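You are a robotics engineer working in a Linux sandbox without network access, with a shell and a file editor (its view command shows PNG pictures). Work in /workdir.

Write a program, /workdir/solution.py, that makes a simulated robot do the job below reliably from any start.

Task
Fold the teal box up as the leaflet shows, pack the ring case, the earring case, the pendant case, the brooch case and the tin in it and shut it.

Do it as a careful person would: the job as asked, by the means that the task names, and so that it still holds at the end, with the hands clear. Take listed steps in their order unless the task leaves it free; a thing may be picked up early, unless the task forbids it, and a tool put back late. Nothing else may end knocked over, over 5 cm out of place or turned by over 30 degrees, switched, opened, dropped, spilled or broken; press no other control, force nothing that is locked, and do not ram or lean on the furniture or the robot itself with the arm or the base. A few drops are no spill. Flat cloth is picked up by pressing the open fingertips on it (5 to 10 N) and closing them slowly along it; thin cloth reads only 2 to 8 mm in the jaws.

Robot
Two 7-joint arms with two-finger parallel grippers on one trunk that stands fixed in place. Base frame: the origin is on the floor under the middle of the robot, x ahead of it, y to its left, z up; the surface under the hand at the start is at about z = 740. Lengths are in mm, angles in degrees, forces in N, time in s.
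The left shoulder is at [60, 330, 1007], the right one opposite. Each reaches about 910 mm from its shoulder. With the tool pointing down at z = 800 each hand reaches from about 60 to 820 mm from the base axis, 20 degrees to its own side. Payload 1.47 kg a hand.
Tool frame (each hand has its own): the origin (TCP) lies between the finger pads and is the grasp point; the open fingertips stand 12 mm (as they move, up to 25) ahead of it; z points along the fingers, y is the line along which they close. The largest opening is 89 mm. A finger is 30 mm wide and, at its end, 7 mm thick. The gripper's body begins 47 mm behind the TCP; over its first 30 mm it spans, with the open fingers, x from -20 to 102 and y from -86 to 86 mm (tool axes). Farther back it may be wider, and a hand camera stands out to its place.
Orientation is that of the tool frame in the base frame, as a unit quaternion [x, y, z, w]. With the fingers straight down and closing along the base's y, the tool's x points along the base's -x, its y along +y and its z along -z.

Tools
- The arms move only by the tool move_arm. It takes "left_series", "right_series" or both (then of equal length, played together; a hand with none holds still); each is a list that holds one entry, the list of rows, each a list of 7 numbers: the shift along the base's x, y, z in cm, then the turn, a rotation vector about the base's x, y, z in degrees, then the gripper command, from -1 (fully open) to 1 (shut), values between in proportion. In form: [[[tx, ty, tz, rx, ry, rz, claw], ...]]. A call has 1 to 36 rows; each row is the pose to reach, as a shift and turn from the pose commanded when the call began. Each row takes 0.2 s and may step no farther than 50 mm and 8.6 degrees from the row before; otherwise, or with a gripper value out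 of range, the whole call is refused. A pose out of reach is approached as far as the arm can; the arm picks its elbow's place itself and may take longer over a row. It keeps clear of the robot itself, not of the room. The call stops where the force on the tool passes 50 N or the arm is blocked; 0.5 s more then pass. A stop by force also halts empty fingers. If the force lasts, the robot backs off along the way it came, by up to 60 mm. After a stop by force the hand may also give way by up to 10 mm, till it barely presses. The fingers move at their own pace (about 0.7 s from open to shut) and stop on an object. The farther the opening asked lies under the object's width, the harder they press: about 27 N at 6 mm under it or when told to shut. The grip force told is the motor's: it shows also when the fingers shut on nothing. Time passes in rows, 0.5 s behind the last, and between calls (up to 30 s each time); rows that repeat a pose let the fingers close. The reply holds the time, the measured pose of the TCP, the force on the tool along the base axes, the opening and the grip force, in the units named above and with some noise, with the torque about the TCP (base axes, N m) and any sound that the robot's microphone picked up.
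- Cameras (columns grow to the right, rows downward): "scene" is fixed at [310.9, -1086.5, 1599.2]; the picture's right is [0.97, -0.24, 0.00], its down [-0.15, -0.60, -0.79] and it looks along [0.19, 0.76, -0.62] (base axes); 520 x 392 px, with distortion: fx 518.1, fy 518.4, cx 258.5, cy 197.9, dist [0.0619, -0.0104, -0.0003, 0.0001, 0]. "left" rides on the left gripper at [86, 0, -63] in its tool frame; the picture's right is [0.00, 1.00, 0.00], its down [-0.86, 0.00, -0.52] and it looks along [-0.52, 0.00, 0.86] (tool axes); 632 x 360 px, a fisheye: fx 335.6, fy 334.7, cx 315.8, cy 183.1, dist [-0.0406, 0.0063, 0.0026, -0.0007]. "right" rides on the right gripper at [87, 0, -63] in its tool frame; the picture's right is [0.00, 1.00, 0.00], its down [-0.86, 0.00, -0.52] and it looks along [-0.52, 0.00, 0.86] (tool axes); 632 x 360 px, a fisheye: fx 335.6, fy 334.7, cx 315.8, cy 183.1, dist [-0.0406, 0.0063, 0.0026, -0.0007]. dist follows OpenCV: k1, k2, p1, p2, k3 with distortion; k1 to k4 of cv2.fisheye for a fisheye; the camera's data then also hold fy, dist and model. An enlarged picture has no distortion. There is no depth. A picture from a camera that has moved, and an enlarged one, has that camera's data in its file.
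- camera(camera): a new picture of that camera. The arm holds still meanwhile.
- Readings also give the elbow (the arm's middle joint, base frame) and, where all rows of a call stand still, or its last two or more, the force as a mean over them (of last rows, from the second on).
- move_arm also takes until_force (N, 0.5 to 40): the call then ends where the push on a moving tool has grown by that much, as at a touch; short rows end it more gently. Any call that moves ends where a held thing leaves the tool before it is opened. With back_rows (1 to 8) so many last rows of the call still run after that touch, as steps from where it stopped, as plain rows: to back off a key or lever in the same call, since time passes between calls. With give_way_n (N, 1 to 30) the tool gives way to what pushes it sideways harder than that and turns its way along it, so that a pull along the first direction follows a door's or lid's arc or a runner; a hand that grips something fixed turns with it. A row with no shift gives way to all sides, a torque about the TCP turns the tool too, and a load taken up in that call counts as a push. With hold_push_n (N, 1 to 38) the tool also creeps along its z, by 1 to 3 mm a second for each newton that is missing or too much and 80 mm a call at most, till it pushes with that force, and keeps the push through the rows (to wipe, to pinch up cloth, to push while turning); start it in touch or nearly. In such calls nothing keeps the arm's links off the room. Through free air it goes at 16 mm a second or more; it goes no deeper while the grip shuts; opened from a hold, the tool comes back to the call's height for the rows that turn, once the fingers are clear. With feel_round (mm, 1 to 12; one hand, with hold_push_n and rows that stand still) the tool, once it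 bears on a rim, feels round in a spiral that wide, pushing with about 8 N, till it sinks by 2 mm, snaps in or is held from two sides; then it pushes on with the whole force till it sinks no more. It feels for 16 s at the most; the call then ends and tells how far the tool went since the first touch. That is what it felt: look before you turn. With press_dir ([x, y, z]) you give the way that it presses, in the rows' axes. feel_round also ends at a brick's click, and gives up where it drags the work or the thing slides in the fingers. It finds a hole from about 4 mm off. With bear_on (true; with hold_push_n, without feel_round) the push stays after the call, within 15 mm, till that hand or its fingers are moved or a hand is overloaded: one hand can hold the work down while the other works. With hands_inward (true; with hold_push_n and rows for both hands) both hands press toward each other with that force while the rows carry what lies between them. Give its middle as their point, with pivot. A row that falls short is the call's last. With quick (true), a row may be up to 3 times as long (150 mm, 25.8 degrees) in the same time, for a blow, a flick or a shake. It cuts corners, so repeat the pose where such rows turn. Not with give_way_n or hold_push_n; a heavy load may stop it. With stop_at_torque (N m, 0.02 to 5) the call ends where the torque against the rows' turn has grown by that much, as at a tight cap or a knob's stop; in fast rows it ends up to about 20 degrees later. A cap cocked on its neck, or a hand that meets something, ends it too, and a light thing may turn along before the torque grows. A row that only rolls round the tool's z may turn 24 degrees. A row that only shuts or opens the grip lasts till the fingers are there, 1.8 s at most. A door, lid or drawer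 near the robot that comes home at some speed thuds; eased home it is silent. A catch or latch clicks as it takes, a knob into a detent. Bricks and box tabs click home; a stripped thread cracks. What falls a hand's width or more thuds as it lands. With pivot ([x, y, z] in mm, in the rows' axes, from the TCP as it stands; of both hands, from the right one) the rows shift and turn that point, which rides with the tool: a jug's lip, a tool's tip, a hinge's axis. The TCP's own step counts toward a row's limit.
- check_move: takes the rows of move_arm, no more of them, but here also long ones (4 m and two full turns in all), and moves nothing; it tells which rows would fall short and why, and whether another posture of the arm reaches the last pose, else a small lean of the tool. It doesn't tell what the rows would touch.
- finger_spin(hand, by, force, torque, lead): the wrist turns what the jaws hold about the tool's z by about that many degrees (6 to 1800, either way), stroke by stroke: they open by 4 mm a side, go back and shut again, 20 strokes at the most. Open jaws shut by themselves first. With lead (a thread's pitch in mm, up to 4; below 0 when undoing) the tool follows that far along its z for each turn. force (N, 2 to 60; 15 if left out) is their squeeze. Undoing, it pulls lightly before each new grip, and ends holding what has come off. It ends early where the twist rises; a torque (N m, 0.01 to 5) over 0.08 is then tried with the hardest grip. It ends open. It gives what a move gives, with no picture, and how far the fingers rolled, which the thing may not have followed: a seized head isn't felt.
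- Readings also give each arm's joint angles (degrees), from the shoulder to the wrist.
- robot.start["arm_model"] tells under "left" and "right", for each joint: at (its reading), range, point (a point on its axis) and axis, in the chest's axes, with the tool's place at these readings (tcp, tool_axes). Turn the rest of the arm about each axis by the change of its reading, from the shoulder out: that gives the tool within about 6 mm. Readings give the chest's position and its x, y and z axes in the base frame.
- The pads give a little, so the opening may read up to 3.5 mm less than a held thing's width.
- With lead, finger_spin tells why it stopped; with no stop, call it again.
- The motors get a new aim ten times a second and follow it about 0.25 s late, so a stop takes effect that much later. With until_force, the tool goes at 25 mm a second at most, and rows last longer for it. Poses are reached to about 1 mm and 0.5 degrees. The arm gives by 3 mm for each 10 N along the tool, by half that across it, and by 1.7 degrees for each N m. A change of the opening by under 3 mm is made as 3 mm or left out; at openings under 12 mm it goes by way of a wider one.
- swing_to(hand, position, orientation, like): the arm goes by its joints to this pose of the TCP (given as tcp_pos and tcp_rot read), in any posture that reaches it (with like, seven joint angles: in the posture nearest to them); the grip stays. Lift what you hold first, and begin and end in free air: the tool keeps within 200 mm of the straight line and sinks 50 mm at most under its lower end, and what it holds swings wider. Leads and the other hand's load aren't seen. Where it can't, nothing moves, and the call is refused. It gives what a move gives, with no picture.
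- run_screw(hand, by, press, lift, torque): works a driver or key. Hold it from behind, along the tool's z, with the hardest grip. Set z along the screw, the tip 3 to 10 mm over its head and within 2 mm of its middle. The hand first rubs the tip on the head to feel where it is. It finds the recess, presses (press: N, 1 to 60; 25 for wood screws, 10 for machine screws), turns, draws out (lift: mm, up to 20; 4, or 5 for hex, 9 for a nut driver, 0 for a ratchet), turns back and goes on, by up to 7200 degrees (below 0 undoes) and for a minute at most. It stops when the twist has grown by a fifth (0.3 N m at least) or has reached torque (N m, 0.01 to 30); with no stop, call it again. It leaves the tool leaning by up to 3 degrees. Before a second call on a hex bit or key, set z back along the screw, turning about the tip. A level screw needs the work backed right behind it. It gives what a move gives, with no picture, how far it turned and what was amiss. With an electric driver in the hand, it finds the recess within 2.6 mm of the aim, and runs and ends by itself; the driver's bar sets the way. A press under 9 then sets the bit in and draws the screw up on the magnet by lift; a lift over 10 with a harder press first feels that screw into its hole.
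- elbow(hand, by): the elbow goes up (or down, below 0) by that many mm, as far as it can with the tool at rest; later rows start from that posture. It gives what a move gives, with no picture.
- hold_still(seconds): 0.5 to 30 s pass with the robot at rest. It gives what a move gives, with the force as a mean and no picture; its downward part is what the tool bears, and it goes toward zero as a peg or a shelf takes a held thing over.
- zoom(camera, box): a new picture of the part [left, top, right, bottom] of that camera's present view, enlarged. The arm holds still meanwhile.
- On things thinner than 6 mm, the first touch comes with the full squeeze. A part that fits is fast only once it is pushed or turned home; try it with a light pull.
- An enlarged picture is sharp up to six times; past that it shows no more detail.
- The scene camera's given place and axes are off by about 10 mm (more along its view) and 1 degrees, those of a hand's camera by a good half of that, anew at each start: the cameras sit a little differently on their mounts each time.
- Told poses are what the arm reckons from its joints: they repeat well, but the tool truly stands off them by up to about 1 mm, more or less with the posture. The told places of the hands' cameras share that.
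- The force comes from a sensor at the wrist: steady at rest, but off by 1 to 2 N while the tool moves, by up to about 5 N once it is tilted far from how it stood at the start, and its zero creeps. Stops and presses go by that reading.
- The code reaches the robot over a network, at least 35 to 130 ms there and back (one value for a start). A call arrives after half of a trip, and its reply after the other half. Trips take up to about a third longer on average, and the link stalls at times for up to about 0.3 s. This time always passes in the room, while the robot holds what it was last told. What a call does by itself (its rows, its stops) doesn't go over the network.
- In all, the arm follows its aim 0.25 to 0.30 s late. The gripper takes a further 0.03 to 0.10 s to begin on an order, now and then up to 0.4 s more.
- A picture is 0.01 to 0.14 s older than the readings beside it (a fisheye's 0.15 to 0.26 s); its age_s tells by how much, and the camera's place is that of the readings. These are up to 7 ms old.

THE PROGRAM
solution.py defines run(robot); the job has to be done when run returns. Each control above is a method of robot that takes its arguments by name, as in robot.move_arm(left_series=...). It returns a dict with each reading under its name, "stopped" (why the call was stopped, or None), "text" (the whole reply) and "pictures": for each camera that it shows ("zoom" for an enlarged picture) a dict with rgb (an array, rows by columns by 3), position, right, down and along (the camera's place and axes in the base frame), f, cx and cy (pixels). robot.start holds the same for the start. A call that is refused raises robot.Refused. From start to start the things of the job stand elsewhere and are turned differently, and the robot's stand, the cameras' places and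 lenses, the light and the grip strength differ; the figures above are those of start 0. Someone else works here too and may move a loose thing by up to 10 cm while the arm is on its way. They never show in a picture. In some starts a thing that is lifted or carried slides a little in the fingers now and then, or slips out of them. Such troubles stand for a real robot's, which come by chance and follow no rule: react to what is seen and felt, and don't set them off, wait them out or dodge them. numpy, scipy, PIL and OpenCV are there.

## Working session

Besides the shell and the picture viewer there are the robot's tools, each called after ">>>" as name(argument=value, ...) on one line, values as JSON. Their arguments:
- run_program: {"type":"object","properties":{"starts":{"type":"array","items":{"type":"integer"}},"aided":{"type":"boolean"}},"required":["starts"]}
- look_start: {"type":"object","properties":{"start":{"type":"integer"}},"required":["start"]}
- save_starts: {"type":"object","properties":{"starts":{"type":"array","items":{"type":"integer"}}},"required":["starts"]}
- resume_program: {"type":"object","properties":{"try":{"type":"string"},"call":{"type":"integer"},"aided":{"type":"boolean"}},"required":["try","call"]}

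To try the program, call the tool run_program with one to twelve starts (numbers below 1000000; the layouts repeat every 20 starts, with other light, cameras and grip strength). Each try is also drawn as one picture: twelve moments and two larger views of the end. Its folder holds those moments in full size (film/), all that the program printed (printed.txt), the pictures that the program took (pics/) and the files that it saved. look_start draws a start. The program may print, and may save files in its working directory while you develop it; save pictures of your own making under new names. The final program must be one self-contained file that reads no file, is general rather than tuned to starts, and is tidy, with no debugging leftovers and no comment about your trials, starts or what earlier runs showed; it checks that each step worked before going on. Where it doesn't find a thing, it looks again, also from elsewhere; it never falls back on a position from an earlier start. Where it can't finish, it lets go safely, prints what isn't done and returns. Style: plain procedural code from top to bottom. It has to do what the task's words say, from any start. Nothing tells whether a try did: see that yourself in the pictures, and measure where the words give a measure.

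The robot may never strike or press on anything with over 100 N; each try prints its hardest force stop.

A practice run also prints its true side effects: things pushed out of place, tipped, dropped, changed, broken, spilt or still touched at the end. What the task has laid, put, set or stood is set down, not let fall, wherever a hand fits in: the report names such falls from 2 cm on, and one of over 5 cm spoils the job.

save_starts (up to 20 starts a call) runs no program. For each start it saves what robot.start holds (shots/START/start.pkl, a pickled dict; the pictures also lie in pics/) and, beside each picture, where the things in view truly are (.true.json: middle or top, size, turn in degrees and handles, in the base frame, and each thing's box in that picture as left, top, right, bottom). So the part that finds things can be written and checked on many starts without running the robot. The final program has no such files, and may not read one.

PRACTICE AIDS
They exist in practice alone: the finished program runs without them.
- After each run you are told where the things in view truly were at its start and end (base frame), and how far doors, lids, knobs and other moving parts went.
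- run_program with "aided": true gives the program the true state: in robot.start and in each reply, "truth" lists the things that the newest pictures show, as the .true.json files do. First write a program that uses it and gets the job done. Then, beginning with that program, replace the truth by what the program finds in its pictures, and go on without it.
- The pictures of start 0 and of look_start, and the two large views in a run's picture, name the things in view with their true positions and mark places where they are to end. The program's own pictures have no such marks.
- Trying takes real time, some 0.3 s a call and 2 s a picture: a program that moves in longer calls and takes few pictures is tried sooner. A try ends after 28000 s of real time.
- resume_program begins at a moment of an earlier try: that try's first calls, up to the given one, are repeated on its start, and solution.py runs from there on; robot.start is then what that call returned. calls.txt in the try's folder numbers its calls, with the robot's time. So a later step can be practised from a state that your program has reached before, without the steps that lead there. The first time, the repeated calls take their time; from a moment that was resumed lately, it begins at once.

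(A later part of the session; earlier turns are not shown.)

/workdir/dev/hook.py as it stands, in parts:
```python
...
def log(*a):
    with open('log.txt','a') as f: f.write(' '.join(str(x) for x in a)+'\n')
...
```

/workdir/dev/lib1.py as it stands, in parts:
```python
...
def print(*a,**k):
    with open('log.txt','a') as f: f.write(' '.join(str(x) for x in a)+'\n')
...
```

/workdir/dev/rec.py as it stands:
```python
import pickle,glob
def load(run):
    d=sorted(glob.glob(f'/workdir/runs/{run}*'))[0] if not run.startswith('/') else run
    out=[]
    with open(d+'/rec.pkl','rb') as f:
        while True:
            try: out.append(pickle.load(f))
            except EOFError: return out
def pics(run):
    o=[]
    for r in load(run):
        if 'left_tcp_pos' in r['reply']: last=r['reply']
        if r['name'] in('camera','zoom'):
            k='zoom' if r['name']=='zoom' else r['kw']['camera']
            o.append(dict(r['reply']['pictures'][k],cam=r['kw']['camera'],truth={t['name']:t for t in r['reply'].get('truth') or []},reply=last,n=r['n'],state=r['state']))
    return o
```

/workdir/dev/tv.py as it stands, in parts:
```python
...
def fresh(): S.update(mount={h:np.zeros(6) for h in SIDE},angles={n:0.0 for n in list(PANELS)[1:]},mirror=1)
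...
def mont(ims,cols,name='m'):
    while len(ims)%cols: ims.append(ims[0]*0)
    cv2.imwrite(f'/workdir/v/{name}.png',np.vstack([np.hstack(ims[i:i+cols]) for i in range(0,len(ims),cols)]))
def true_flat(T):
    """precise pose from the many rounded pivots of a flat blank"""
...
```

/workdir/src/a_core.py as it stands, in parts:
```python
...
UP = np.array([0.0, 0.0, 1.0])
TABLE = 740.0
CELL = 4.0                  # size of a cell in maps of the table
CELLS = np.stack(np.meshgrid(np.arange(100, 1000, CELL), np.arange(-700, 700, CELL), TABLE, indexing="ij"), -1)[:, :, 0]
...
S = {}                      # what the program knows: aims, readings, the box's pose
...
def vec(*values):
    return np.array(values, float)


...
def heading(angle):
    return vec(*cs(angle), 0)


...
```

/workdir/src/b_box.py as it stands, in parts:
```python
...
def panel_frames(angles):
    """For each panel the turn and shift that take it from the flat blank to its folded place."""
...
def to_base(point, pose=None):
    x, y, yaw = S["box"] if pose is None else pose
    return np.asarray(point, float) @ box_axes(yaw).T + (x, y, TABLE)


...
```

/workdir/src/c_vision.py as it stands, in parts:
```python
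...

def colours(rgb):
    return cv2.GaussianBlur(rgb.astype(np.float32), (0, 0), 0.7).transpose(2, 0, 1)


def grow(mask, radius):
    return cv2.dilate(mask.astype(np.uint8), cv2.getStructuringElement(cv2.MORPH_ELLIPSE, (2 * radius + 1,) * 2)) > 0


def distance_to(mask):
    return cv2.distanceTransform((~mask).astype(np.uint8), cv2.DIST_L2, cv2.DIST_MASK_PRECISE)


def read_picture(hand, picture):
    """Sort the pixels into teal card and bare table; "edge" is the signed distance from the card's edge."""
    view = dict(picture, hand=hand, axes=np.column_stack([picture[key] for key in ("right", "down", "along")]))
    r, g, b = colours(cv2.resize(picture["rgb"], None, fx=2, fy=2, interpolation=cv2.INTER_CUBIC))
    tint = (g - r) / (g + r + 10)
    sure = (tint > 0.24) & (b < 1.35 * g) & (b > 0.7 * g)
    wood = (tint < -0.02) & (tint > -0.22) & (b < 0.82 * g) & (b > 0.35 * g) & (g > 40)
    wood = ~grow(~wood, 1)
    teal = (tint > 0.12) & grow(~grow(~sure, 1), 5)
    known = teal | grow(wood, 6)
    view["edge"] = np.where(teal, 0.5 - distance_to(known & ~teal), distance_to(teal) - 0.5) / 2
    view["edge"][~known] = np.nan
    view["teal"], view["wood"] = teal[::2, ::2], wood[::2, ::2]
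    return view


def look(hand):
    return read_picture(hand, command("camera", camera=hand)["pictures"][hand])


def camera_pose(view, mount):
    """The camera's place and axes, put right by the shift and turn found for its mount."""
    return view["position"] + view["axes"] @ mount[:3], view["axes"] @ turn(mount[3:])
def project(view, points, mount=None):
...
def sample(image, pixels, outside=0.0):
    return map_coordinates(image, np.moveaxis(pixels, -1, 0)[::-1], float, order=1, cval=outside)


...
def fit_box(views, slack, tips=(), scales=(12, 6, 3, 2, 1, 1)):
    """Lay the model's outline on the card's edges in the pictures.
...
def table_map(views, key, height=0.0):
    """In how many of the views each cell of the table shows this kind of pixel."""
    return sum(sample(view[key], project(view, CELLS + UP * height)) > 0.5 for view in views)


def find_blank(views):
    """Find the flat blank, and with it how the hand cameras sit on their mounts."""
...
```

>>> run_program(starts=[10,11,13,14,15,17,19], aided=true)

```text
start 10: the program ran to its end; ended at 30 s after 24 calls; force stops 0; side effects: none; picture: runs/041_start10/film.png
truly, at the start (base frame, mm): teal box middle [528.0, 46.0, 741.0], turned 158.0 degrees; ring case middle [457.0, 278.0, 756.0], turned 175.0 degrees; teal box inside top [527.0, 44.0, 743.0], turned 158.0 degrees; earring case middle [526.0, 305.0, 753.0], turned -179.0 degrees; pendant case middle [683.0, 295.0, 753.0], turned -51.0 degrees; brooch case middle [587.0, -400.0, 754.0], turned -39.0 degrees; tin middle [433.0, -405.0, 752.0], turned -30.0 degrees; teal box lid middle [449.0, -156.0, 741.0], turned to 0.0 degrees (shut 90.0, open 0.0); teal box back wall middle [487.0, -57.0, 741.0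], turned to -0.0 degrees (shut 90.0, open 0.0); teal box right lid wing middle [336.0, -115.0, 741.0], turned to 0.0 degrees (shut 90.0, open 0.0); teal box lid flap middle [412.0, -250.0, 741.0], turned to 0.0 degrees (shut 90.0, open 0.0); teal box left lid wing middle [558.0, -203.0, 741.0], turned to 0.0 degrees (shut 90.0, open 0.0); teal box right back ear middle [367.0, -7.0, 741.0], turned to 0.0 degrees (shut 90.0, open 0.0); teal box left back ear middle [610.0, -102.0, 741.0], turned to 0.0 degrees (shut 90.0, open 0.0); teal box right side middle [406.0, 93.0, 741.0], turned to 0.0 degrees (shut 90.0, open 0.0); teal box left side middle [649.0, -2.0, 741.0], turned to 0.0 degrees (shut 90.0, open 0.0)
truly, at the end (base frame, mm): teal box middle [528.0, 46.0, 741.0], turned 158.0 degrees; ring case middle [457.0, 278.0, 756.0], turned 175.0 degrees; teal box inside top [527.0, 44.0, 743.0], turned 158.0 degrees; earring case middle [526.0, 305.0, 753.0], turned -179.0 degrees; pendant case middle [683.0, 295.0, 753.0], turned -51.0 degrees; brooch case middle [587.0, -400.0, 754.0], turned -39.0 degrees; tin middle [433.0, -405.0, 752.0], turned -30.0 degrees; teal box lid flap middle [412.0, -250.0, 741.0], turned to 0.0 degrees (shut 90.0, open 0.0); teal box right front ear middle [446.0, 194.0, 741.0], turned to -0.0 degrees (shut 90.0, open 0.0); teal box left lid wing middle [558.0, -203.0, 741.0], turned to 0.0 degrees (shut 90.0, open 0.0); teal box lid middle [449.0, -156.0, 741.0], turned to 0.0 degrees (shut 90.0, open 0.0); teal box inner wall middle [592.0, 208.0, 741.0], turned to -0.0 degrees (shut 90.0, open 0.0); teal box wall top middle [580.0, 179.0, 741.0], turned to -0.0 degrees (shut 90.0, open 0.0); teal box front wall middle [568.0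, 149.0, 741.0], turned to -0.0 degrees (shut 90.0, open 0.0); teal box right side middle [406.0, 93.0, 741.0], turned to 0.0 degrees (shut 90.0, open 0.0); teal box back wall middle [487.0, -57.0, 741.0], turned to -0.0 degrees (shut 90.0, open 0.0)
truly, parts that move: teal box lid turns from 90 (shut) to 0 (open) degrees: 0 at the start, 0 to 0 on the way, 0 at the end; teal box back wall turns from 90 (shut) to 0 (open) degrees: -0 at the start, -0 to -0 on the way, -0 at the end; teal box right lid wing turns from 90 (shut) to 0 (open) degrees: 0 at the start, 0 to 0 on the way, 0 at the end; teal box lid flap turns from 90 (shut) to 0 (open) degrees: 0 at the start, 0 to 0 on the way, 0 at the end; teal box left lid wing turns from 90 (shut) to 0 (open) degrees: 0 at the start, 0 to 0 on the way, 0 at the end; teal box right back ear turns from 90 (shut) to 0 (open) degrees: 0 at the start, 0 to 0 on the way, 0 at the end; teal box left back ear turns from 90 (shut) to 0 (open) degrees: 0 at the start, 0 to 0 on the way, 0 at the end; teal box right side turns from 90 (shut) to 0 (open) degrees: 0 at the start, 0 to 0 on the way, 0 at the end

start 11: the program ran to its end; ended at 32 s after 24 calls; force stops 0; side effects: none; picture: runs/041_start11/film.png
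truly, at the start (base frame, mm): teal box middle [443.0, 121.0, 741.0], turned -172.0 degrees; ring case middle [557.0, 416.0, 756.0], turned -99.0 degrees; teal box inside top [443.0, 120.0, 743.0], turned -172.0 degrees; earring case middle [427.0, 449.0, 753.0], turned -153.0 degrees; pendant case middle [635.0, 248.0, 753.0], turned 90.0 degrees; brooch case middle [564.0, -309.0, 754.0], turned 91.0 degrees; tin middle [325.0, -228.0, 752.0], turned 158.0 degrees; teal box inner wall middle [419.0, 295.0, 741.0], turned to -0.0 degrees (shut 90.0, open 0.0); teal box lid middle [472.0, -93.0, 741.0], turned to 0.0 degrees (shut 90.0, open 0.0); teal box wall top middle [424.0, 263.0, 741.0], turned to -0.0 degrees (shut 90.0, open 0.0); teal box lid flap middle [486.0, -193.0, 741.0], turned to 0.0 degrees (shut 90.0, open 0.0); teal box right lid wing middle [354.0, -112.0, 741.0], turned to 0.0 degrees (shut 90.0, open 0.0); teal box left front ear middle [558.0, 246.0, 741.0], turned to -0.0 degrees (shut 90.0, open 0.0); teal box back wall middle [458.0, 12.0, 741.0], turned to -0.0 degrees (shut 90.0, open 0.0); teal box front wall middle [428.0, 231.0, 741.0], turned to -0.0 degrees (shut 90.0, open 0.0); teal box left lid wing middle [591.0, -80.0, 741.0], turned to 0.0 degrees (shut 90.0, open 0.0)
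truly, at the end (base frame, mm): teal box middle [443.0, 121.0, 741.0], turned -172.0 degrees; ring case middle [557.0, 416.0, 756.0], turned -99.0 degrees; teal box inside top [443.0, 120.0, 743.0], turned -172.0 degrees; earring case middle [427.0, 449.0, 753.0], turned -153.0 degrees; pendant case middle [635.0, 248.0, 753.0], turned 90.0 degrees; brooch case middle [564.0, -309.0, 754.0], turned 91.0 degrees; tin middle [325.0, -228.0, 752.0], turned 158.0 degrees; teal box wall top middle [424.0, 263.0, 741.0], turned to -0.0 degrees (shut 90.0, open 0.0); teal box front wall middle [428.0, 231.0, 741.0], turned to -0.0 degrees (shut 90.0, open 0.0); teal box lid flap middle [486.0, -193.0, 741.0], turned to 0.0 degrees (shut 90.0, open 0.0); teal box inner wall middle [419.0, 295.0, 741.0], turned to -0.0 degrees (shut 90.0, open 0.0); teal box left front ear middle [558.0, 246.0, 741.0], turned to -0.0 degrees (shut 90.0, open 0.0); teal box left side middle [572.0, 139.0, 741.0], turned to 0.0 degrees (shut 90.0, open 0.0); teal box lid middle [472.0, -93.0, 741.0], turned to 0.0 degrees (shut 90.0, open 0.0); teal box right front ear middle [299.0, 211.0, 741.0], turned to -0.0 degrees (shut 90.0, open 0.0); teal box right lid wing middle [354.0, -112.0, 741.0], turned to 0.0 degrees (shut 90.0, open 0.0)
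truly, parts that move: teal box inner wall turns from 90 (shut) to 0 (open) degrees: -0 at the start, -0 to -0 on the way, -0 at the end; teal box lid turns from 90 (shut) to 0 (open) degrees: 0 at the start, 0 to 0 on the way, 0 at the end; teal box wall top turns from 90 (shut) to 0 (open) degrees: -0 at the start, -0 to -0 on the way, -0 at the end; teal box lid flap turns from 90 (shut) to 0 (open) degrees: 0 at the start, 0 to 0 on the way, 0 at the end; teal box right lid wing turns from 90 (shut) to 0 (open) degrees: 0 at the start, 0 to 0 on the way, 0 at the end; teal box left front ear turns from 90 (shut) to 0 (open) degrees: -0 at the start, -0 to -0 on the way, -0 at the end; teal box back wall turns from 90 (shut) to 0 (open) degrees: -0 at the start, -0 to -0 on the way, -0 at the end; teal box front wall turns from 90 (shut) to 0 (open) degrees: -0 at the start, -0 to -0 on the way, -0 at the end

start 13: the program ran to its end; ended at 30 s after 24 calls; force stops 0; side effects: none; picture: runs/041_start13/film.png
truly, at the start (base frame, mm): teal box middle [612.0, 1.0, 741.0], turned 158.0 degrees; ring case middle [657.0, 426.0, 756.0], turned 0.0 degrees; teal box inside top [611.0, -1.0, 743.0], turned 158.0 degrees; earring case middle [644.0, 281.0, 753.0], turned -44.0 degrees; pendant case middle [502.0, 246.0, 753.0], turned -34.0 degrees; brooch case middle [772.0, -283.0, 754.0], turned -109.0 degrees; tin middle [482.0, -394.0, 752.0], turned 123.0 degrees; teal box right lid wing middle [419.0, -158.0, 741.0], turned to 0.0 degrees (shut 90.0, open 0.0); teal box right front ear middle [531.0, 149.0, 741.0], turned to -0.0 degrees (shut 90.0, open 0.0); teal box lid middle [531.0, -200.0, 741.0], turned to 0.0 degrees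 (shut 90.0, open 0.0); teal box right back ear middle [450.0, -50.0, 741.0], turned to 0.0 degrees (shut 90.0, open 0.0); teal box lid flap middle [493.0, -293.0, 741.0], turned to 0.0 degrees (shut 90.0, open 0.0); teal box back wall middle [570.0, -102.0, 741.0], turned to -0.0 degrees (shut 90.0, open 0.0); teal box right side middle [490.0, 50.0, 741.0], turned to 0.0 degrees (shut 90.0, open 0.0); teal box inner wall middle [677.0, 163.0, 741.0], turned to -0.0 degrees (shut 90.0, open 0.0); teal box wall top middle [665.0, 134.0, 741.0], turned to -0.0 degrees (shut 90.0, open 0.0)
truly, at the end (base frame, mm): teal box middle [612.0, 1.0, 741.0], turned 158.0 degrees; ring case middle [657.0, 426.0, 756.0], turned 0.0 degrees; teal box inside top [611.0, -1.0, 743.0], turned 158.0 degrees; earring case middle [644.0, 281.0, 753.0], turned -44.0 degrees; pendant case middle [502.0, 246.0, 753.0], turned -34.0 degrees; brooch case middle [772.0, -283.0, 754.0], turned -109.0 degrees; tin middle [482.0, -394.0, 752.0], turned 123.0 degrees; teal box lid flap middle [493.0, -293.0, 741.0], turned to 0.0 degrees (shut 90.0, open 0.0); teal box lid middle [531.0, -200.0, 741.0], turned to 0.0 degrees (shut 90.0, open 0.0); teal box right lid wing middle [419.0, -158.0, 741.0], turned to 0.0 degrees (shut 90.0, open 0.0); teal box right front ear middle [531.0, 149.0, 741.0], turned to -0.0 degrees (shut 90.0, open 0.0); teal box left lid wing middle [640.0, -248.0, 741.0], turned to 0.0 degrees (shut 90.0, open 0.0); teal box back wall middle [570.0, -102.0, 741.0], turned to -0.0 degrees (shut 90.0, open 0.0); teal box right side middle [490.0, 50.0, 741.0], turned to 0.0 degrees (shut 90.0, open 0.0); teal box right back ear middle [450.0, -50.0, 741.0], turned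 to 0.0 degrees (shut 90.0, open 0.0); teal box inner wall middle [677.0, 163.0, 741.0], turned to -0.0 degrees (shut 90.0, open 0.0)
truly, parts that move: teal box right lid wing turns from 90 (shut) to 0 (open) degrees: 0 at the start, 0 to 0 on the way, 0 at the end; teal box right front ear turns from 90 (shut) to 0 (open) degrees: -0 at the start, -0 to -0 on the way, -0 at the end; teal box lid turns from 90 (shut) to 0 (open) degrees: 0 at the start, 0 to 0 on the way, 0 at the end; teal box right back ear turns from 90 (shut) to 0 (open) degrees: 0 at the start, 0 to 0 on the way, 0 at the end; teal box lid flap turns from 90 (shut) to 0 (open) degrees: 0 at the start, 0 to 0 on the way, 0 at the end; teal box back wall turns from 90 (shut) to 0 (open) degrees: -0 at the start, -0 to -0 on the way, -0 at the end; teal box right side turns from 90 (shut) to 0 (open) degrees: 0 at the start, 0 to 0 on the way, 0 at the end; teal box inner wall turns from 90 (shut) to 0 (open) degrees: -0 at the start, -0 to -0 on the way, -0 at the end

start 14: the program ran to its end; ended at 29 s after 24 calls; force stops 0; side effects: none; picture: runs/041_start14/film.png
truly, at the start (base frame, mm): teal box middle [625.0, 97.0, 741.0], turned 171.0 degrees; ring case middle [735.0, 397.0, 756.0], turned -9.0 degrees; teal box inside top [625.0, 95.0, 743.0], turned 171.0 degrees; earring case middle [521.0, 460.0, 753.0], turned -72.0 degrees; pendant case middle [821.0, 387.0, 753.0], turned -166.0 degrees; brooch case middle [638.0, -311.0, 754.0], turned 177.0 degrees; tin middle [731.0, -310.0, 752.0], turned 22.0 degrees; teal box right lid wing middle [472.0, -101.0, 741.0], turned to 0.0 degrees (shut 90.0, open 0.0); teal box lid flap middle [574.0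, -216.0, 741.0], turned to 0.0 degrees (shut 90.0, open 0.0); teal box lid middle [590.0, -117.0, 741.0], turned to 0.0 degrees (shut 90.0, open 0.0); teal box right back ear middle [479.0, 12.0, 741.0], turned to 0.0 degrees (shut 90.0, open 0.0); teal box right front ear middle [514.0, 224.0, 741.0], turned to -0.0 degrees (shut 90.0, open 0.0); teal box back wall middle [607.0, -12.0, 741.0], turned to -0.0 degrees (shut 90.0, open 0.0); teal box right side middle [496.0, 118.0, 741.0], turned to 0.0 degrees (shut 90.0, open 0.0); teal box inner wall middle [653.0, 270.0, 741.0], turned to -0.0 degrees (shut 90.0, open 0.0); teal box wall top middle [648.0, 238.0, 741.0], turned to -0.0 degrees (shut 90.0, open 0.0)
truly, at the end (base frame, mm): teal box middle [625.0, 97.0, 741.0], turned 171.0 degrees; ring case middle [735.0, 397.0, 756.0], turned -9.0 degrees; teal box inside top [625.0, 95.0, 743.0], turned 171.0 degrees; earring case middle [521.0, 460.0, 753.0], turned -72.0 degrees; pendant case middle [821.0, 387.0, 753.0], turned -166.0 degrees; brooch case middle [638.0, -311.0, 754.0], turned 177.0 degrees; tin middle [731.0, -310.0, 752.0], turned 22.0 degrees; teal box right front ear middle [514.0, 224.0, 741.0], turned to -0.0 degrees (shut 90.0, open 0.0); teal box lid flap middle [574.0, -216.0, 741.0], turned to 0.0 degrees (shut 90.0, open 0.0); teal box right side middle [496.0, 118.0, 741.0], turned to 0.0 degrees (shut 90.0, open 0.0); teal box right lid wing middle [472.0, -101.0, 741.0], turned to 0.0 degrees (shut 90.0, open 0.0); teal box wall top middle [648.0, 238.0, 741.0], turned to -0.0 degrees (shut 90.0, open 0.0); teal box front wall middle [643.0, 206.0, 741.0], turned to -0.0 degrees (shut 90.0, open 0.0); filigree ring middle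 [550.0, -425.0, 745.0], turned -3.0 degrees; teal box inner wall middle [653.0, 270.0, 741.0], turned to -0.0 degrees (shut 90.0, open 0.0); teal box lid middle [590.0, -117.0, 741.0], turned to 0.0 degrees (shut 90.0, open 0.0)
truly, parts that move: teal box right lid wing turns from 90 (shut) to 0 (open) degrees: 0 at the start, 0 to 0 on the way, 0 at the end; teal box lid flap turns from 90 (shut) to 0 (open) degrees: 0 at the start, 0 to 0 on the way, 0 at the end; teal box lid turns from 90 (shut) to 0 (open) degrees: 0 at the start, 0 to 0 on the way, 0 at the end; teal box right back ear turns from 90 (shut) to 0 (open) degrees: 0 at the start, 0 to 0 on the way, 0 at the end; teal box right front ear turns from 90 (shut) to 0 (open) degrees: -0 at the start, -0 to -0 on the way, -0 at the end; teal box back wall turns from 90 (shut) to 0 (open) degrees: -0 at the start, -0 to -0 on the way, -0 at the end; teal box right side turns from 90 (shut) to 0 (open) degrees: 0 at the start, 0 to 0 on the way, 0 at the end; teal box inner wall turns from 90 (shut) to 0 (open) degrees: -0 at the start, -0 to -0 on the way, -0 at the end

start 15: the program ran to its end; ended at 31 s after 24 calls; force stops 0; side effects: none; picture: runs/041_start15/film.png
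truly, at the start (base frame, mm): teal box middle [590.0, -18.0, 741.0], turned 167.0 degrees; ring case middle [464.0, 269.0, 756.0], turned -93.0 degrees; teal box inside top [590.0, -20.0, 743.0], turned 167.0 degrees; earring case middle [612.0, 324.0, 753.0], turned 66.0 degrees; pendant case middle [805.0, 202.0, 753.0], turned 131.0 degrees; brooch case middle [624.0, -416.0, 754.0], turned 173.0 degrees; tin middle [742.0, -505.0, 752.0], turned -14.0 degrees; teal box right lid wing middle [424.0, -205.0, 741.0], turned to 0.0 degrees (shut 90.0, open 0.0); teal box right back ear middle [439.0, -94.0, 741.0], turned to 0.0 degrees (shut 90.0, open 0.0); teal box lid middle [541.0, -229.0, 741.0], turned to 0.0 degrees (shut 90.0, open 0.0); teal box back wall middle [565.0, -126.0, 741.0], turned to -0.0 degrees (shut 90.0, open 0.0); teal box lid flap middle [519.0, -327.0, 741.0], turned to 0.0 degrees (shut 90.0, open 0.0); teal box right front ear middle [487.0, 116.0, 741.0], turned to -0.0 degrees (shut 90.0, open 0.0); teal box right side middle [463.0, 11.0, 741.0], turned to 0.0 degrees (shut 90.0, open 0.0); teal box left lid wing middle [657.0, -259.0, 741.0], turned to 0.0 degrees (shut 90.0, open 0.0); teal box left back ear middle [693.0, -152.0, 741.0], turned to 0.0 degrees (shut 90.0, open 0.0)
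truly, at the end (base frame, mm): teal box middle [590.0, -18.0, 741.0], turned 167.0 degrees; ring case middle [464.0, 269.0, 756.0], turned -93.0 degrees; teal box inside top [590.0, -20.0, 743.0], turned 167.0 degrees; earring case middle [612.0, 324.0, 753.0], turned 66.0 degrees; pendant case middle [805.0, 202.0, 753.0], turned 131.0 degrees; brooch case middle [624.0, -416.0, 754.0], turned 173.0 degrees; tin middle [742.0, -505.0, 752.0], turned -14.0 degrees; teal box lid middle [541.0, -229.0, 741.0], turned to 0.0 degrees (shut 90.0, open 0.0); teal box lid flap middle [519.0, -327.0, 741.0], turned to 0.0 degrees (shut 90.0, open 0.0); teal box right lid wing middle [424.0, -205.0, 741.0], turned to 0.0 degrees (shut 90.0, open 0.0); teal box right front ear middle [487.0, 116.0, 741.0], turned to -0.0 degrees (shut 90.0, open 0.0); teal box back wall middle [565.0, -126.0, 741.0], turned to -0.0 degrees (shut 90.0, open 0.0); teal box right back ear middle [439.0, -94.0, 741.0], turned to 0.0 degrees (shut 90.0, open 0.0); teal box left lid wing middle [657.0, -259.0, 741.0], turned to 0.0 degrees (shut 90.0, open 0.0); teal box inner wall middle [629.0, 152.0, 741.0], turned to -0.0 degrees (shut 90.0, open 0.0); teal box wall top middle [622.0, 121.0, 741.0], turned to -0.0 degrees (shut 90.0, open 0.0)
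truly, parts that move: teal box right lid wing turns from 90 (shut) to 0 (open) degrees: 0 at the start, 0 to 0 on the way, 0 at the end; teal box right back ear turns from 90 (shut) to 0 (open) degrees: 0 at the start, 0 to 0 on the way, 0 at the end; teal box lid turns from 90 (shut) to 0 (open) degrees: 0 at the start, 0 to 0 on the way, 0 at the end; teal box back wall turns from 90 (shut) to 0 (open) degrees: -0 at the start, -0 to -0 on the way, -0 at the end; teal box lid flap turns from 90 (shut) to 0 (open) degrees: 0 at the start, 0 to 0 on the way, 0 at the end; teal box right front ear turns from 90 (shut) to 0 (open) degrees: -0 at the start, -0 to -0 on the way, -0 at the end; teal box right side turns from 90 (shut) to 0 (open) degrees: 0 at the start, 0 to 0 on the way, 0 at the end; teal box left lid wing turns from 90 (shut) to 0 (open) degrees: 0 at the start, 0 to 0 on the way, 0 at the end

start 17: the program ran to its end; ended at 29 s after 24 calls; force stops 0; side effects: none; picture: runs/041_start17/film.png
truly, at the start (base frame, mm): teal box middle [562.0, -4.0, 741.0], turned 9.0 degrees; ring case middle [654.0, 409.0, 756.0], turned -147.0 degrees; teal box inside top [561.0, -2.0, 743.0], turned 9.0 degrees; earring case middle [428.0, 422.0, 753.0], turned 85.0 degrees; pendant case middle [804.0, 328.0, 753.0], turned -77.0 degrees; brooch case middle [424.0, -283.0, 754.0], turned -139.0 degrees; tin middle [567.0, -428.0, 752.0], turned 141.0 degrees; teal box left lid wing middle [408.0, 193.0, 741.0], turned to 0.0 degrees (shut 90.0, open 0.0); teal box lid middle [527.0, 209.0, 741.0], turned to 0.0 degrees (shut 90.0, open 0.0); teal box lid flap middle [510.0, 309.0, 741.0], turned to 0.0 degrees (shut 90.0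, open 0.0); teal box left back ear middle [415.0, 81.0, 741.0], turned to 0.0 degrees (shut 90.0, open 0.0); teal box back wall middle [544.0, 105.0, 741.0], turned to -0.0 degrees (shut 90.0, open 0.0); teal box right lid wing middle [644.0, 232.0, 741.0], turned to 0.0 degrees (shut 90.0, open 0.0); teal box left front ear middle [450.0, -131.0, 741.0], turned to -0.0 degrees (shut 90.0, open 0.0); teal box left side middle [433.0, -25.0, 741.0], turned to 0.0 degrees (shut 90.0, open 0.0); teal box right back ear middle [673.0, 123.0, 741.0], turned to 0.0 degrees (shut 90.0, open 0.0)
truly, at the end (base frame, mm): teal box middle [562.0, -4.0, 741.0], turned 9.0 degrees; ring case middle [654.0, 409.0, 756.0], turned -147.0 degrees; teal box inside top [561.0, -2.0, 743.0], turned 9.0 degrees; earring case middle [428.0, 422.0, 753.0], turned 85.0 degrees; pendant case middle [804.0, 328.0, 753.0], turned -77.0 degrees; brooch case middle [424.0, -283.0, 754.0], turned -139.0 degrees; tin middle [567.0, -428.0, 752.0], turned 141.0 degrees; teal box lid flap middle [510.0, 309.0, 741.0], turned to 0.0 degrees (shut 90.0, open 0.0); teal box lid middle [527.0, 209.0, 741.0], turned to 0.0 degrees (shut 90.0, open 0.0); teal box left lid wing middle [408.0, 193.0, 741.0], turned to 0.0 degrees (shut 90.0, open 0.0); teal box left front ear middle [450.0, -131.0, 741.0], turned to -0.0 degrees (shut 90.0, open 0.0); teal box inner wall middle [590.0, -177.0, 741.0], turned to -0.0 degrees (shut 90.0, open 0.0); teal box wall top middle [585.0, -145.0, 741.0], turned to -0.0 degrees (shut 90.0, open 0.0); teal box right lid wing middle [644.0, 232.0, 741.0], turned to 0.0 degrees (shut 90.0, open 0.0); teal box back wall middle [544.0, 105.0, 741.0], turned to -0.0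 degrees (shut 90.0, open 0.0); teal box front wall middle [580.0, -113.0, 741.0], turned to -0.0 degrees (shut 90.0, open 0.0)
truly, parts that move: teal box left lid wing turns from 90 (shut) to 0 (open) degrees: 0 at the start, 0 to 0 on the way, 0 at the end; teal box lid turns from 90 (shut) to 0 (open) degrees: 0 at the start, 0 to 0 on the way, 0 at the end; teal box lid flap turns from 90 (shut) to 0 (open) degrees: 0 at the start, 0 to 0 on the way, 0 at the end; teal box left back ear turns from 90 (shut) to 0 (open) degrees: 0 at the start, 0 to 0 on the way, 0 at the end; teal box back wall turns from 90 (shut) to 0 (open) degrees: -0 at the start, -0 to -0 on the way, -0 at the end; teal box right lid wing turns from 90 (shut) to 0 (open) degrees: 0 at the start, 0 to 0 on the way, 0 at the end; teal box left front ear turns from 90 (shut) to 0 (open) degrees: -0 at the start, -0 to -0 on the way, -0 at the end; teal box left side turns from 90 (shut) to 0 (open) degrees: 0 at the start, 0 to 0 on the way, 0 at the end

start 19: the program ran to its end; ended at 32 s after 24 calls; force stops 0; side effects: none; picture: runs/041_start19/film.png
truly, at the start (base frame, mm): teal box middle [476.0, 45.0, 741.0], turned 167.0 degrees; ring case middle [626.0, 409.0, 756.0], turned 104.0 degrees; teal box inside top [475.0, 43.0, 743.0], turned 167.0 degrees; earring case middle [428.0, 346.0, 753.0], turned 47.0 degrees; pendant case middle [691.0, 266.0, 753.0], turned 57.0 degrees; brooch case middle [488.0, -372.0, 754.0], turned -146.0 degrees; tin middle [650.0, -287.0, 752.0], turned 8.0 degrees; teal box left lid wing middle [542.0, -196.0, 741.0], turned to 0.0 degrees (shut 90.0, open 0.0); teal box lid middle [426.0, -166.0, 741.0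], turned to 0.0 degrees (shut 90.0, open 0.0); teal box left back ear middle [578.0, -90.0, 741.0], turned to 0.0 degrees (shut 90.0, open 0.0); teal box back wall middle [450.0, -63.0, 741.0], turned to -0.0 degrees (shut 90.0, open 0.0); teal box lid flap middle [403.0, -264.0, 741.0], turned to 0.0 degrees (shut 90.0, open 0.0); teal box inner wall middle [516.0, 215.0, 741.0], turned to -0.0 degrees (shut 90.0, open 0.0); teal box wall top middle [508.0, 184.0, 741.0], turned to -0.0 degrees (shut 90.0, open 0.0); teal box right lid wing middle [309.0, -142.0, 741.0], turned to 0.0 degrees (shut 90.0, open 0.0); teal box right front ear middle [373.0, 179.0, 741.0], turned to -0.0 degrees (shut 90.0, open 0.0)
truly, at the end (base frame, mm): teal box middle [476.0, 45.0, 741.0], turned 167.0 degrees; ring case middle [626.0, 409.0, 756.0], turned 104.0 degrees; teal box inside top [475.0, 43.0, 743.0], turned 167.0 degrees; earring case middle [428.0, 346.0, 753.0], turned 47.0 degrees; pendant case middle [691.0, 266.0, 753.0], turned 57.0 degrees; brooch case middle [488.0, -372.0, 754.0], turned -146.0 degrees; tin middle [650.0, -287.0, 752.0], turned 8.0 degrees; teal box inner wall middle [516.0, 215.0, 741.0], turned to -0.0 degrees (shut 90.0, open 0.0); teal box lid flap middle [403.0, -264.0, 741.0], turned to 0.0 degrees (shut 90.0, open 0.0); teal box wall top middle [508.0, 184.0, 741.0], turned to -0.0 degrees (shut 90.0, open 0.0); teal box left lid wing middle [542.0, -196.0, 741.0], turned to 0.0 degrees (shut 90.0, open 0.0); teal box lid middle [426.0, -166.0, 741.0], turned to 0.0 degrees (shut 90.0, open 0.0); teal box front wall middle [501.0, 153.0, 741.0], turned to -0.0 degrees (shut 90.0, open 0.0); teal box right front ear middle [373.0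, 179.0, 741.0], turned to -0.0 degrees (shut 90.0, open 0.0); teal box left back ear middle [578.0, -90.0, 741.0], turned to 0.0 degrees (shut 90.0, open 0.0); teal box back wall middle [450.0, -63.0, 741.0], turned to -0.0 degrees (shut 90.0, open 0.0)
truly, parts that move: teal box left lid wing turns from 90 (shut) to 0 (open) degrees: 0 at the start, 0 to 0 on the way, 0 at the end; teal box lid turns from 90 (shut) to 0 (open) degrees: 0 at the start, 0 to 0 on the way, 0 at the end; teal box left back ear turns from 90 (shut) to 0 (open) degrees: 0 at the start, 0 to 0 on the way, 0 at the end; teal box back wall turns from 90 (shut) to 0 (open) degrees: -0 at the start, -0 to -0 on the way, -0 at the end; teal box lid flap turns from 90 (shut) to 0 (open) degrees: 0 at the start, 0 to 0 on the way, 0 at the end; teal box inner wall turns from 90 (shut) to 0 (open) degrees: -0 at the start, -0 to -0 on the way, -0 at the end; teal box wall top turns from 90 (shut) to 0 (open) degrees: -0 at the start, -0 to -0 on the way, -0 at the end; teal box right lid wing turns from 90 (shut) to 0 (open) degrees: 0 at the start, 0 to 0 on the way, 0 at the end
```

```bash
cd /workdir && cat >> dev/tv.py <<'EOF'
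def survey_pics(s):
    return pics([d for r in('039','040','041') for d in glob.glob(f'/workdir/runs/{r}_start{s}')][0])
def survey(s):
    import os
    P=survey_pics(s); fresh(); V=[read_picture(p['cam'],p) for p in P[:8]]; T={}
    for p in P: T.update(p['truth'])
    f=f'/tmp/sv{s}.pkl'
    if os.path.exists(f): S.update(pickle.load(open(f,'rb')))
    else:
        ok=find_blank(V); print(s,ok,S['box']-true_flat(T),fit_box(V,{},scales=(1,))); pickle.dump({k:S[k] for k in('box','mount','mirror')},open(f,'wb'))
    return V,T
EOF
python3 - <<'EOF'
s=open('/workdir/src/c_vision.py').read()
s=s.replace('''    known = teal | grow(wood, 6)
    view["edge"] = np.where(teal, 0.5 - distance_to(known & ~teal), distance_to(teal) - 0.5) / 2
    view["edge"][~known] = np.nan
''','''    ground = grow(wood, 6) & ~teal
    to_ground = distance_to(ground)
    view["edge"] = np.where(teal, 0.5 - to_ground, distance_to(teal) - 0.5) / 2
    view["edge"][to_ground > distance_to(~teal) + 2] = np.nan
''')
open('/workdir/src/c_vision.py','w').write(s)
EOF
cat > /tmp/t7.py <<'EOF'
exec(open('/workdir/dev/tv.py').read())
N=('ring case','earring case','pendant case','brooch case','tin'); C={n:[] for n in N+('wood','teal')}; crops={n:[] for n in N}
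for s in range(20):
    V,T=survey(s)
    for v in V:
        w=np.median(v['rgb'][v['wood']],0); C['wood'].append(w)
        if v['teal'].sum()>500: C['teal'].append(np.median(v['rgb'][v['teal']],0)/w)
    for n in N:
        t=T[n]; top=vec(*t['centre'])+UP*t['size'][2]/2; best=None;k=0
        for v in V:
            ring=np.array([top+heading(a)*17 for a in range(0,360,30)]); px=project(v,ring)
            if px[:,0].min()<25 or px[:,0].max()>607 or px[:,1].min()<25 or px[:,1].max()>335 or (px[:,1].max()>200 and abs(px[:,0].mean()-316)<100): continue
            c=np.median(v['rgb'][px[:,1].round().astype(int),px[:,0].round().astype(int)],0); w=np.median(v['rgb'][v['wood']],0); C[n].append(c/w); k+=1
            d=np.linalg.norm(top-v['position'])
            if best is None or d<best[0]: x,y=px.mean(0).round().astype(int); best=d,np.pad(v['rgb'],((30,30),(30,30),(0,0)))[y:y+60,x:x+60,::-1]
        if k<2: print(s,n,'views',k)
        crops[n].append(best[1] if best else np.zeros((60,60,3),np.uint8))
for n,c in C.items():
    c=np.array(c); f=np.column_stack([c[:,1],np.log(c[:,0]/c[:,1]),np.log(c[:,2]/c[:,1])]); print(n,len(c),*[np.percentile(f[:,i],[0,5,50,95,100]) for i in range(3)])
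cv2.imwrite('/workdir/v/m.png',np.vstack([np.hstack(crops[n]) for n in N]))
EOF
python3 /tmp/t7.py 2>&1
```

```text
0 True [-0.38 -0.49 -0.08] 0.9901685393258427
0 tin views 1
1 True [-0.98 -0.52  0.09] 0.9906614785992218
2 True [-0.15 -2.28 -0.42] 0.9852112676056338
3 True [-0.49  0.27  0.2 ] 0.9979050279329609
4 True [ 0.07 -1.09 -0.48] 0.9956386292834891
5 True [ 0.74 -0.44  0.07] 0.9939984996249063
6 True [ 0.25 -1.42 -0.15] 0.9846055163566388
7 True [ 0.21 -0.68 -0.21] 0.9974953036944271
7 pendant case views 1
8 True [-1.02 -0.53  0.16] 0.9954476479514416
9 True [ 0.82 -0.63 -0.26] 0.9957212713936431
10 True [ 0.35  0.13 -0.14] 0.9681486396814863
11 True [0.31 1.6  0.43] 0.9908256880733946
12 True [ 0.72  0.3  -0.1 ] 0.9733893557422969
13 True [-0.29  0.96  0.3 ] 0.9946029298380878
13 ring case views 1
14 True [-0.16 -0.62  0.  ] 0.9813849590469099
14 ring case views 1
15 True [ 0.1  -0.32  0.06] 0.9878571428571429
16 True [-0.76  0.24  0.04] 0.9868603042876902
16 pendant case views 1
17 True [ 0.86 -0.2   0.18] 0.9520166898470097
17 ring case views 1
18 True [ 0.8  -0.58  0.13] 0.9955237242614146
18 pendant case views 1
19 True [ 0.05 -0.57 -0.  ] 0.9898580121703854
19 ring case views 1
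ring case 53 [0.23 0.24 0.37 0.58 0.65] [0.1  0.14 0.36 0.44 0.49] [0.67 0.73 0.97 1.08 1.1 ]
earring case 66 [0.16 0.26 0.34 0.48 0.68] [0.2  0.46 0.72 0.85 0.87] [0.21 0.31 0.41 0.47 0.51]
pendant case 53 [0.24 0.28 0.37 0.48 0.66] [-0.36 -0.34 -0.28 -0.19 -0.18] [0.56 0.61 0.73 0.8  0.83]
brooch case 70 [0.27 0.35 0.45 0.61 0.69] [-0.18 -0.17 -0.14 -0.1  -0.03] [0.19 0.26 0.34 0.37 0.39]
tin 56 [1.04 1.16 1.31 1.7  1.89] [-0.16 -0.09  0.03  0.06  0.09] [-0.79 -0.68 -0.53 -0.27 -0.23]
wood 160 [ 83.   100.95 136.   183.05 206.  ] [0.08 0.11 0.17 0.23 0.28] [-0.47 -0.44 -0.38 -0.32 -0.28]
teal 146 [0.65 0.8  0.97 1.25 1.33] [-0.9  -0.87 -0.84 -0.79 -0.75] [0.2  0.28 0.35 0.37 0.38]
```

View /workdir/v/m.png

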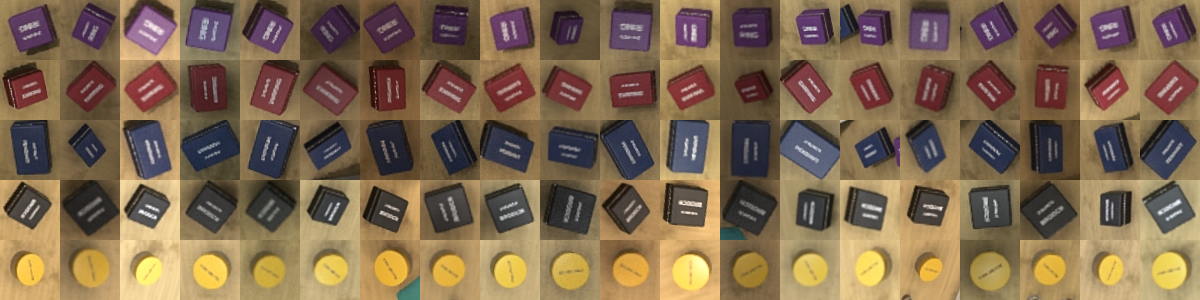

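```bash
cd /workdir && python3 - <<'EOF'
s=open('/workdir/src/c_vision.py').read()
a=s.index('def read_picture'); b=s.index('def look')
s=s[:a]+'''def read_picture(hand, picture):
    """Sort the pixels by colour. "edge" and "rim" are signed distances from the card's edge and from
    the bare ground's, in pictures of twice the size."""
    view = dict(picture, hand=hand, axes=np.column_stack([picture[key] for key in ("right", "down", "along")]))
    r, g, b = colours(cv2.resize(picture["rgb"], None, fx=2, fy=2, interpolation=cv2.INTER_CUBIC)).clip(0) + 3
    hue = np.log(r / g) + 1j * np.log(b / g)
    plain = (abs(hue - WOOD_HUE) < 0.2) & (g > 45)
    hue -= np.median(hue[plain].real) + 1j * np.median(hue[plain].imag) if plain.sum() > 5000 else WOOD_HUE
    kind = np.argmin([abs(hue - known) for known in HUES.values()], axis=0)
    masks = {name: kind == index for index, name in enumerate(HUES)}
    masks["brooch case"] &= g < 0.75 * np.percentile(g, 75)
    masks["wood"] &= g > 35
    teal = masks["teal"] = (hue.real < -0.4) & grow(~grow(~masks["teal"] | (hue.real > -0.6), 1), 5)
    to_ground = distance_to(grow(~grow(~masks["wood"], 1), 6) & ~teal)
    view["edge"] = np.where(teal, 0.5 - to_ground, distance_to(teal) - 0.5) / 2
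    view["edge"][to_ground > distance_to(~teal) + 2] = np.nan
    ground = ~grow(~grow(masks["wood"] | teal, 2), 2)
    view["rim"] = np.where(ground, distance_to(~ground) - 0.5, 0.5 - distance_to(ground)) / 2
    return {**view, **{name: mask[::2, ::2] for name, mask in masks.items()}}


'''+s[b:]
s=s.replace('''

def colours(rgb)''','''
WOOD_HUE = 0.17 - 0.38j                 # a hue is log(red / green) + 1j * log(blue / green)
HUES = {"wood": 0, "teal": -0.75 + 0.35j, "ring case": 0.25 + 0.85j, "earring case": 0.55 + 0.38j,
        "pendant case": -0.28 + 0.68j, "brooch case": -0.15 + 0.33j, "tin": -0.42j}     # less the wood's
SIZES = {"ring case": (46, 46, 32), "earring case": (55, 42, 26), "pendant case": (70, 46, 26),
         "brooch case": (50, 50, 28), "tin": (47, 47, 24)}


def colours(rgb)''',1)
s+='''def item_outline(name, size):
    """Points round a thing's foot and the outward normals there, as complex numbers."""
    if name == "tin":
        normals = np.exp(2j * np.pi * np.arange(24) / 24)
        return normals * size[0] / 2, normals
    normals = np.repeat([1, 1j, -1, -1j], 6)
    points = normals * (1 + 1j * np.tile(np.linspace(-0.75, 0.75, 6), 4))
    return (points.real * size[0] + 1j * points.imag * size[1]) / 2, normals


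def item_match(views, name, size, poses, floor, blur):
    """For each pose (x, y, yaw), in how many views' worth the thing's outline lies on the ground's rim."""
    points, normals = item_outline(name, size)
    spin = np.exp(1j * np.radians(poses[:, 2:]))
    points, normals = points * spin + poses[:, :1] + 1j * poses[:, 1:2], normals * spin
    total = 0
    for view in views:
        facing = ((complex(*view["position"][:2]) - points) / normals).real > 0
        pixels = project(view, np.stack([points.real, points.imag, floor + size[2] * ~facing], axis=-1))
        total += np.mean(1 / (1 + (sample(view["rim"], 2 * pixels + 0.5, 99) / blur) ** 4), axis=1)
    return total


def find_item(views, name, where, floor=TABLE):
    """Look for a thing on the cells marked in where. Returns how well it fits and its pose."""
    size = SIZES[name]
    coloured = cv2.blur(np.float32(table_map(views, name, floor - TABLE + size[2]) * where), (7, 7))
    best = 0, None
    for _ in range(4):
        seed = CELLS[np.unravel_index(coloured.argmax(), coloured.shape)]
        if coloured.max() < 0.4:
            break
        coloured[np.linalg.norm(CELLS - seed, axis=-1) < 45] = 0
        pose = vec(*seed[:2], 0)
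        for step, spin, turns, blur in ((6, 15, 6, 5), (2, 4, 4, 3), (0.6, 1.2, 4, 2)):
            poses = pose + np.mgrid[-4:5, -4:5, -turns:turns + 1].reshape(3, -1).T * (step, step, spin)
            match = item_match(views, name, size, poses, floor, blur)
            pose = poses[match.argmax()]
        if match.max() > best[0]:
            best = match.max(), pose
    return best


def footprint(pose=None, names=PANELS):
    """The cells of the table that these panels of the box cover."""
    mask, frames = np.zeros(CELLS.shape[:2], np.uint8), panel_frames(S["angles"])
    for name in names:
        R, shift_ = frames[name]
        cv2.fillPoly(mask, [cell_of(to_base(RIMS[name] @ R.T + shift_, pose))[:, ::-1].round().astype(np.int32)], 1)
    return mask > 0


def cell_of(points):
    return (points[..., :2] - CELLS[0, 0, :2]) / CELL


def map_table(views):
    """Note where the table is, and which of its cells hold something other than the box."""
    bare = (table_map(views, "wood") > 0) | grow(footprint(), 1)
    _, blobs, sizes, _ = cv2.connectedComponentsWithStats(np.uint8(~grow(~bare, 1)))
    top = (blobs == 1 + sizes[1:, cv2.CC_STAT_AREA].argmax()) & ~footprint()
    S["table"] = cv2.fillConvexPoly(np.zeros(top.shape, np.uint8), cv2.convexHull(cv2.findNonZero(np.uint8(top))), 1) > 0
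    S["taken"] = ~bare & (S["table"] | (CELLS[..., 0] > S["box"][0]))


'''
open('/workdir/src/c_vision.py','w').write(s)
EOF
rm -f /tmp/sv*.pkl; cat > /tmp/t8.py <<'EOF'
exec(open('/workdir/dev/tv.py').read())
ims=[]
for s in range(20):
    V,T=survey(s); map_table(V); o=[]; t0=time.time()
    im=np.zeros((*CELLS.shape[:2],3),np.uint8); im[S['table']]=(90,160,200); im[footprint()]=(150,150,0); im[S['taken']]=(40,40,140)
    for n in SIZES:
        q,p=find_item(V,n,S['taken']&S['table']); t=T[n]
        per=90 if SIZES[n][0]==SIZES[n][1] else 180
        o.append(f"{q:.1f}/{np.linalg.norm(p[:2]-t['centre'][:2]):.1f}/{(p[2]-t['yaw']+per/2)%per-per/2:.0f}" if q else '--')
        cv2.circle(im,tuple(cell_of(vec(*t['centre']))[::-1].round().astype(int).tolist()),2,(255,255,255),-1)
    print('   ',s,*o,round(time.time()-t0,1)); im=np.ascontiguousarray(im[::-1,::-1]); cv2.putText(im,str(s),(2,220),0,.6,(255,255,255)); ims.append(im)
mont(ims,4)
EOF
python3 /tmp/t8.py 2>&1 | paste - - | cut -c1-150
```

```text
0 True [-0.45 -0.52 -0.08] 0.9908899789768746	    0 5.2/0.6/-1 3.8/2.6/1 3.7/1.7/1 1.8/680.5/33 3.4/2.4/-10 0.6
1 True [-0.97 -0.52  0.1 ] 0.9937548790007806	    1 3.7/1.9/-1 3.8/2.3/0 3.3/2.7/2 2.9/1.4/-0 3.9/2.5/-40 0.5
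2 True [-0.21 -2.02 -0.37] 0.9812760055478502	    2 6.1/1.8/-0 4.5/2.1/-2 4.7/4.0/0 1.9/644.6/21 1.4/4.9/-28 0.6
3 True [-0.56  0.17  0.2 ] 0.9937845303867403	    3 5.5/2.0/1 5.5/2.1/1 3.9/1.6/0 3.5/1.6/2 2.9/2.5/-43 0.5
4 True [ 0.09 -1.02 -0.47] 0.9937733499377335	    4 4.5/2.8/-3 5.4/1.9/-1 5.3/3.1/1 3.2/781.5/14 1.9/4.8/-33 0.5
5 True [ 0.75 -0.36  0.08] 0.9940784603997039	    5 5.6/1.2/2 5.2/0.6/0 3.8/3.0/-1 2.1/1.0/-27 1.8/4.0/-19 0.5
6 True [ 0.13 -1.34 -0.16] 0.9980456026058632	    6 5.8/1.0/-1 4.6/2.0/1 4.1/2.2/0 1.0/662.0/7 3.0/3.4/-41 0.7
7 True [ 0.21 -0.67 -0.22] 0.9981203007518797	    7 3.7/2.7/1 4.8/1.6/0 4.6/3.6/-0 3.8/2.1/6 1.9/4.3/-41 0.5
8 True [-1.02 -0.41  0.14] 0.9954716981132076	    8 5.5/1.1/1 4.4/2.7/-1 4.2/1.4/-1 2.2/747.5/-16 3.2/3.3/-29 0.6
9 True [ 0.83 -0.58 -0.26] 0.9963302752293578	    9 4.0/2.9/1 4.6/2.2/0 4.2/2.8/1 4.5/1.5/-1 3.8/1.3/-11 0.5
10 True [ 0.3   0.07 -0.13] 0.9751633986928104	    10 5.3/0.4/-1 5.4/1.1/-0 4.7/2.4/0 3.6/708.6/-13 2.6/1.8/-18 0.6
11 True [0.3  1.46 0.44] 0.9981572481572482	    11 3.6/5.6/3 3.8/5.2/2 4.7/5.4/0 3.0/4.7/-6 -- 0.5
12 True [ 0.47  0.22 -0.11] 0.9795630725863284	    12 4.9/1.6/-1 2.7/2.8/-1 5.3/1.1/-1 4.3/1.0/0 3.1/2.6/-13 0.5
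13 True [-0.09  0.91  0.29] 0.993103448275862	    13 4.0/2.8/2 5.1/3.0/0 5.3/1.6/0 2.5/1.0/-3 2.6/2.4/35 0.5
14 True [-0.1  -0.59  0.01] 0.9585755813953488	    14 3.6/4.4/-0 3.2/2.0/1 3.3/4.0/2 1.5/292.9/-1 2.3/3.3/-2 0.7
15 True [-0.04 -0.29  0.06] 0.987152034261242	    15 5.6/0.7/3 5.5/1.3/-0 4.4/2.3/1 3.3/641.9/-38 1.4/11.8/33 0.6
16 True [-0.74  0.27  0.02] 0.9820936639118457	    16 4.5/1.6/0 4.2/1.2/1 3.8/0.6/3 4.2/0.6/-2 3.9/1.1/34 0.6
17 True [ 0.74 -0.15  0.2 ] 0.954954954954955	    17 4.5/2.4/-1 4.0/0.8/-0 3.9/4.7/1 1.6/480.7/-35 3.3/809.9/-42 0.7
18 True [ 0.75 -0.52  0.13] 0.9946476360392507	    18 5.6/2.4/-1 3.5/3.5/0 4.1/3.9/-0 2.2/788.2/13 2.9/4.8/2 0.6
19 True [ 0.02 -0.53 -0.01] 0.9859060402684564	    19 3.5/1.3/-12 4.7/0.6/-2 4.3/2.3/-1 2.8/0.4/4 3.4/3.6/7 0.5
```

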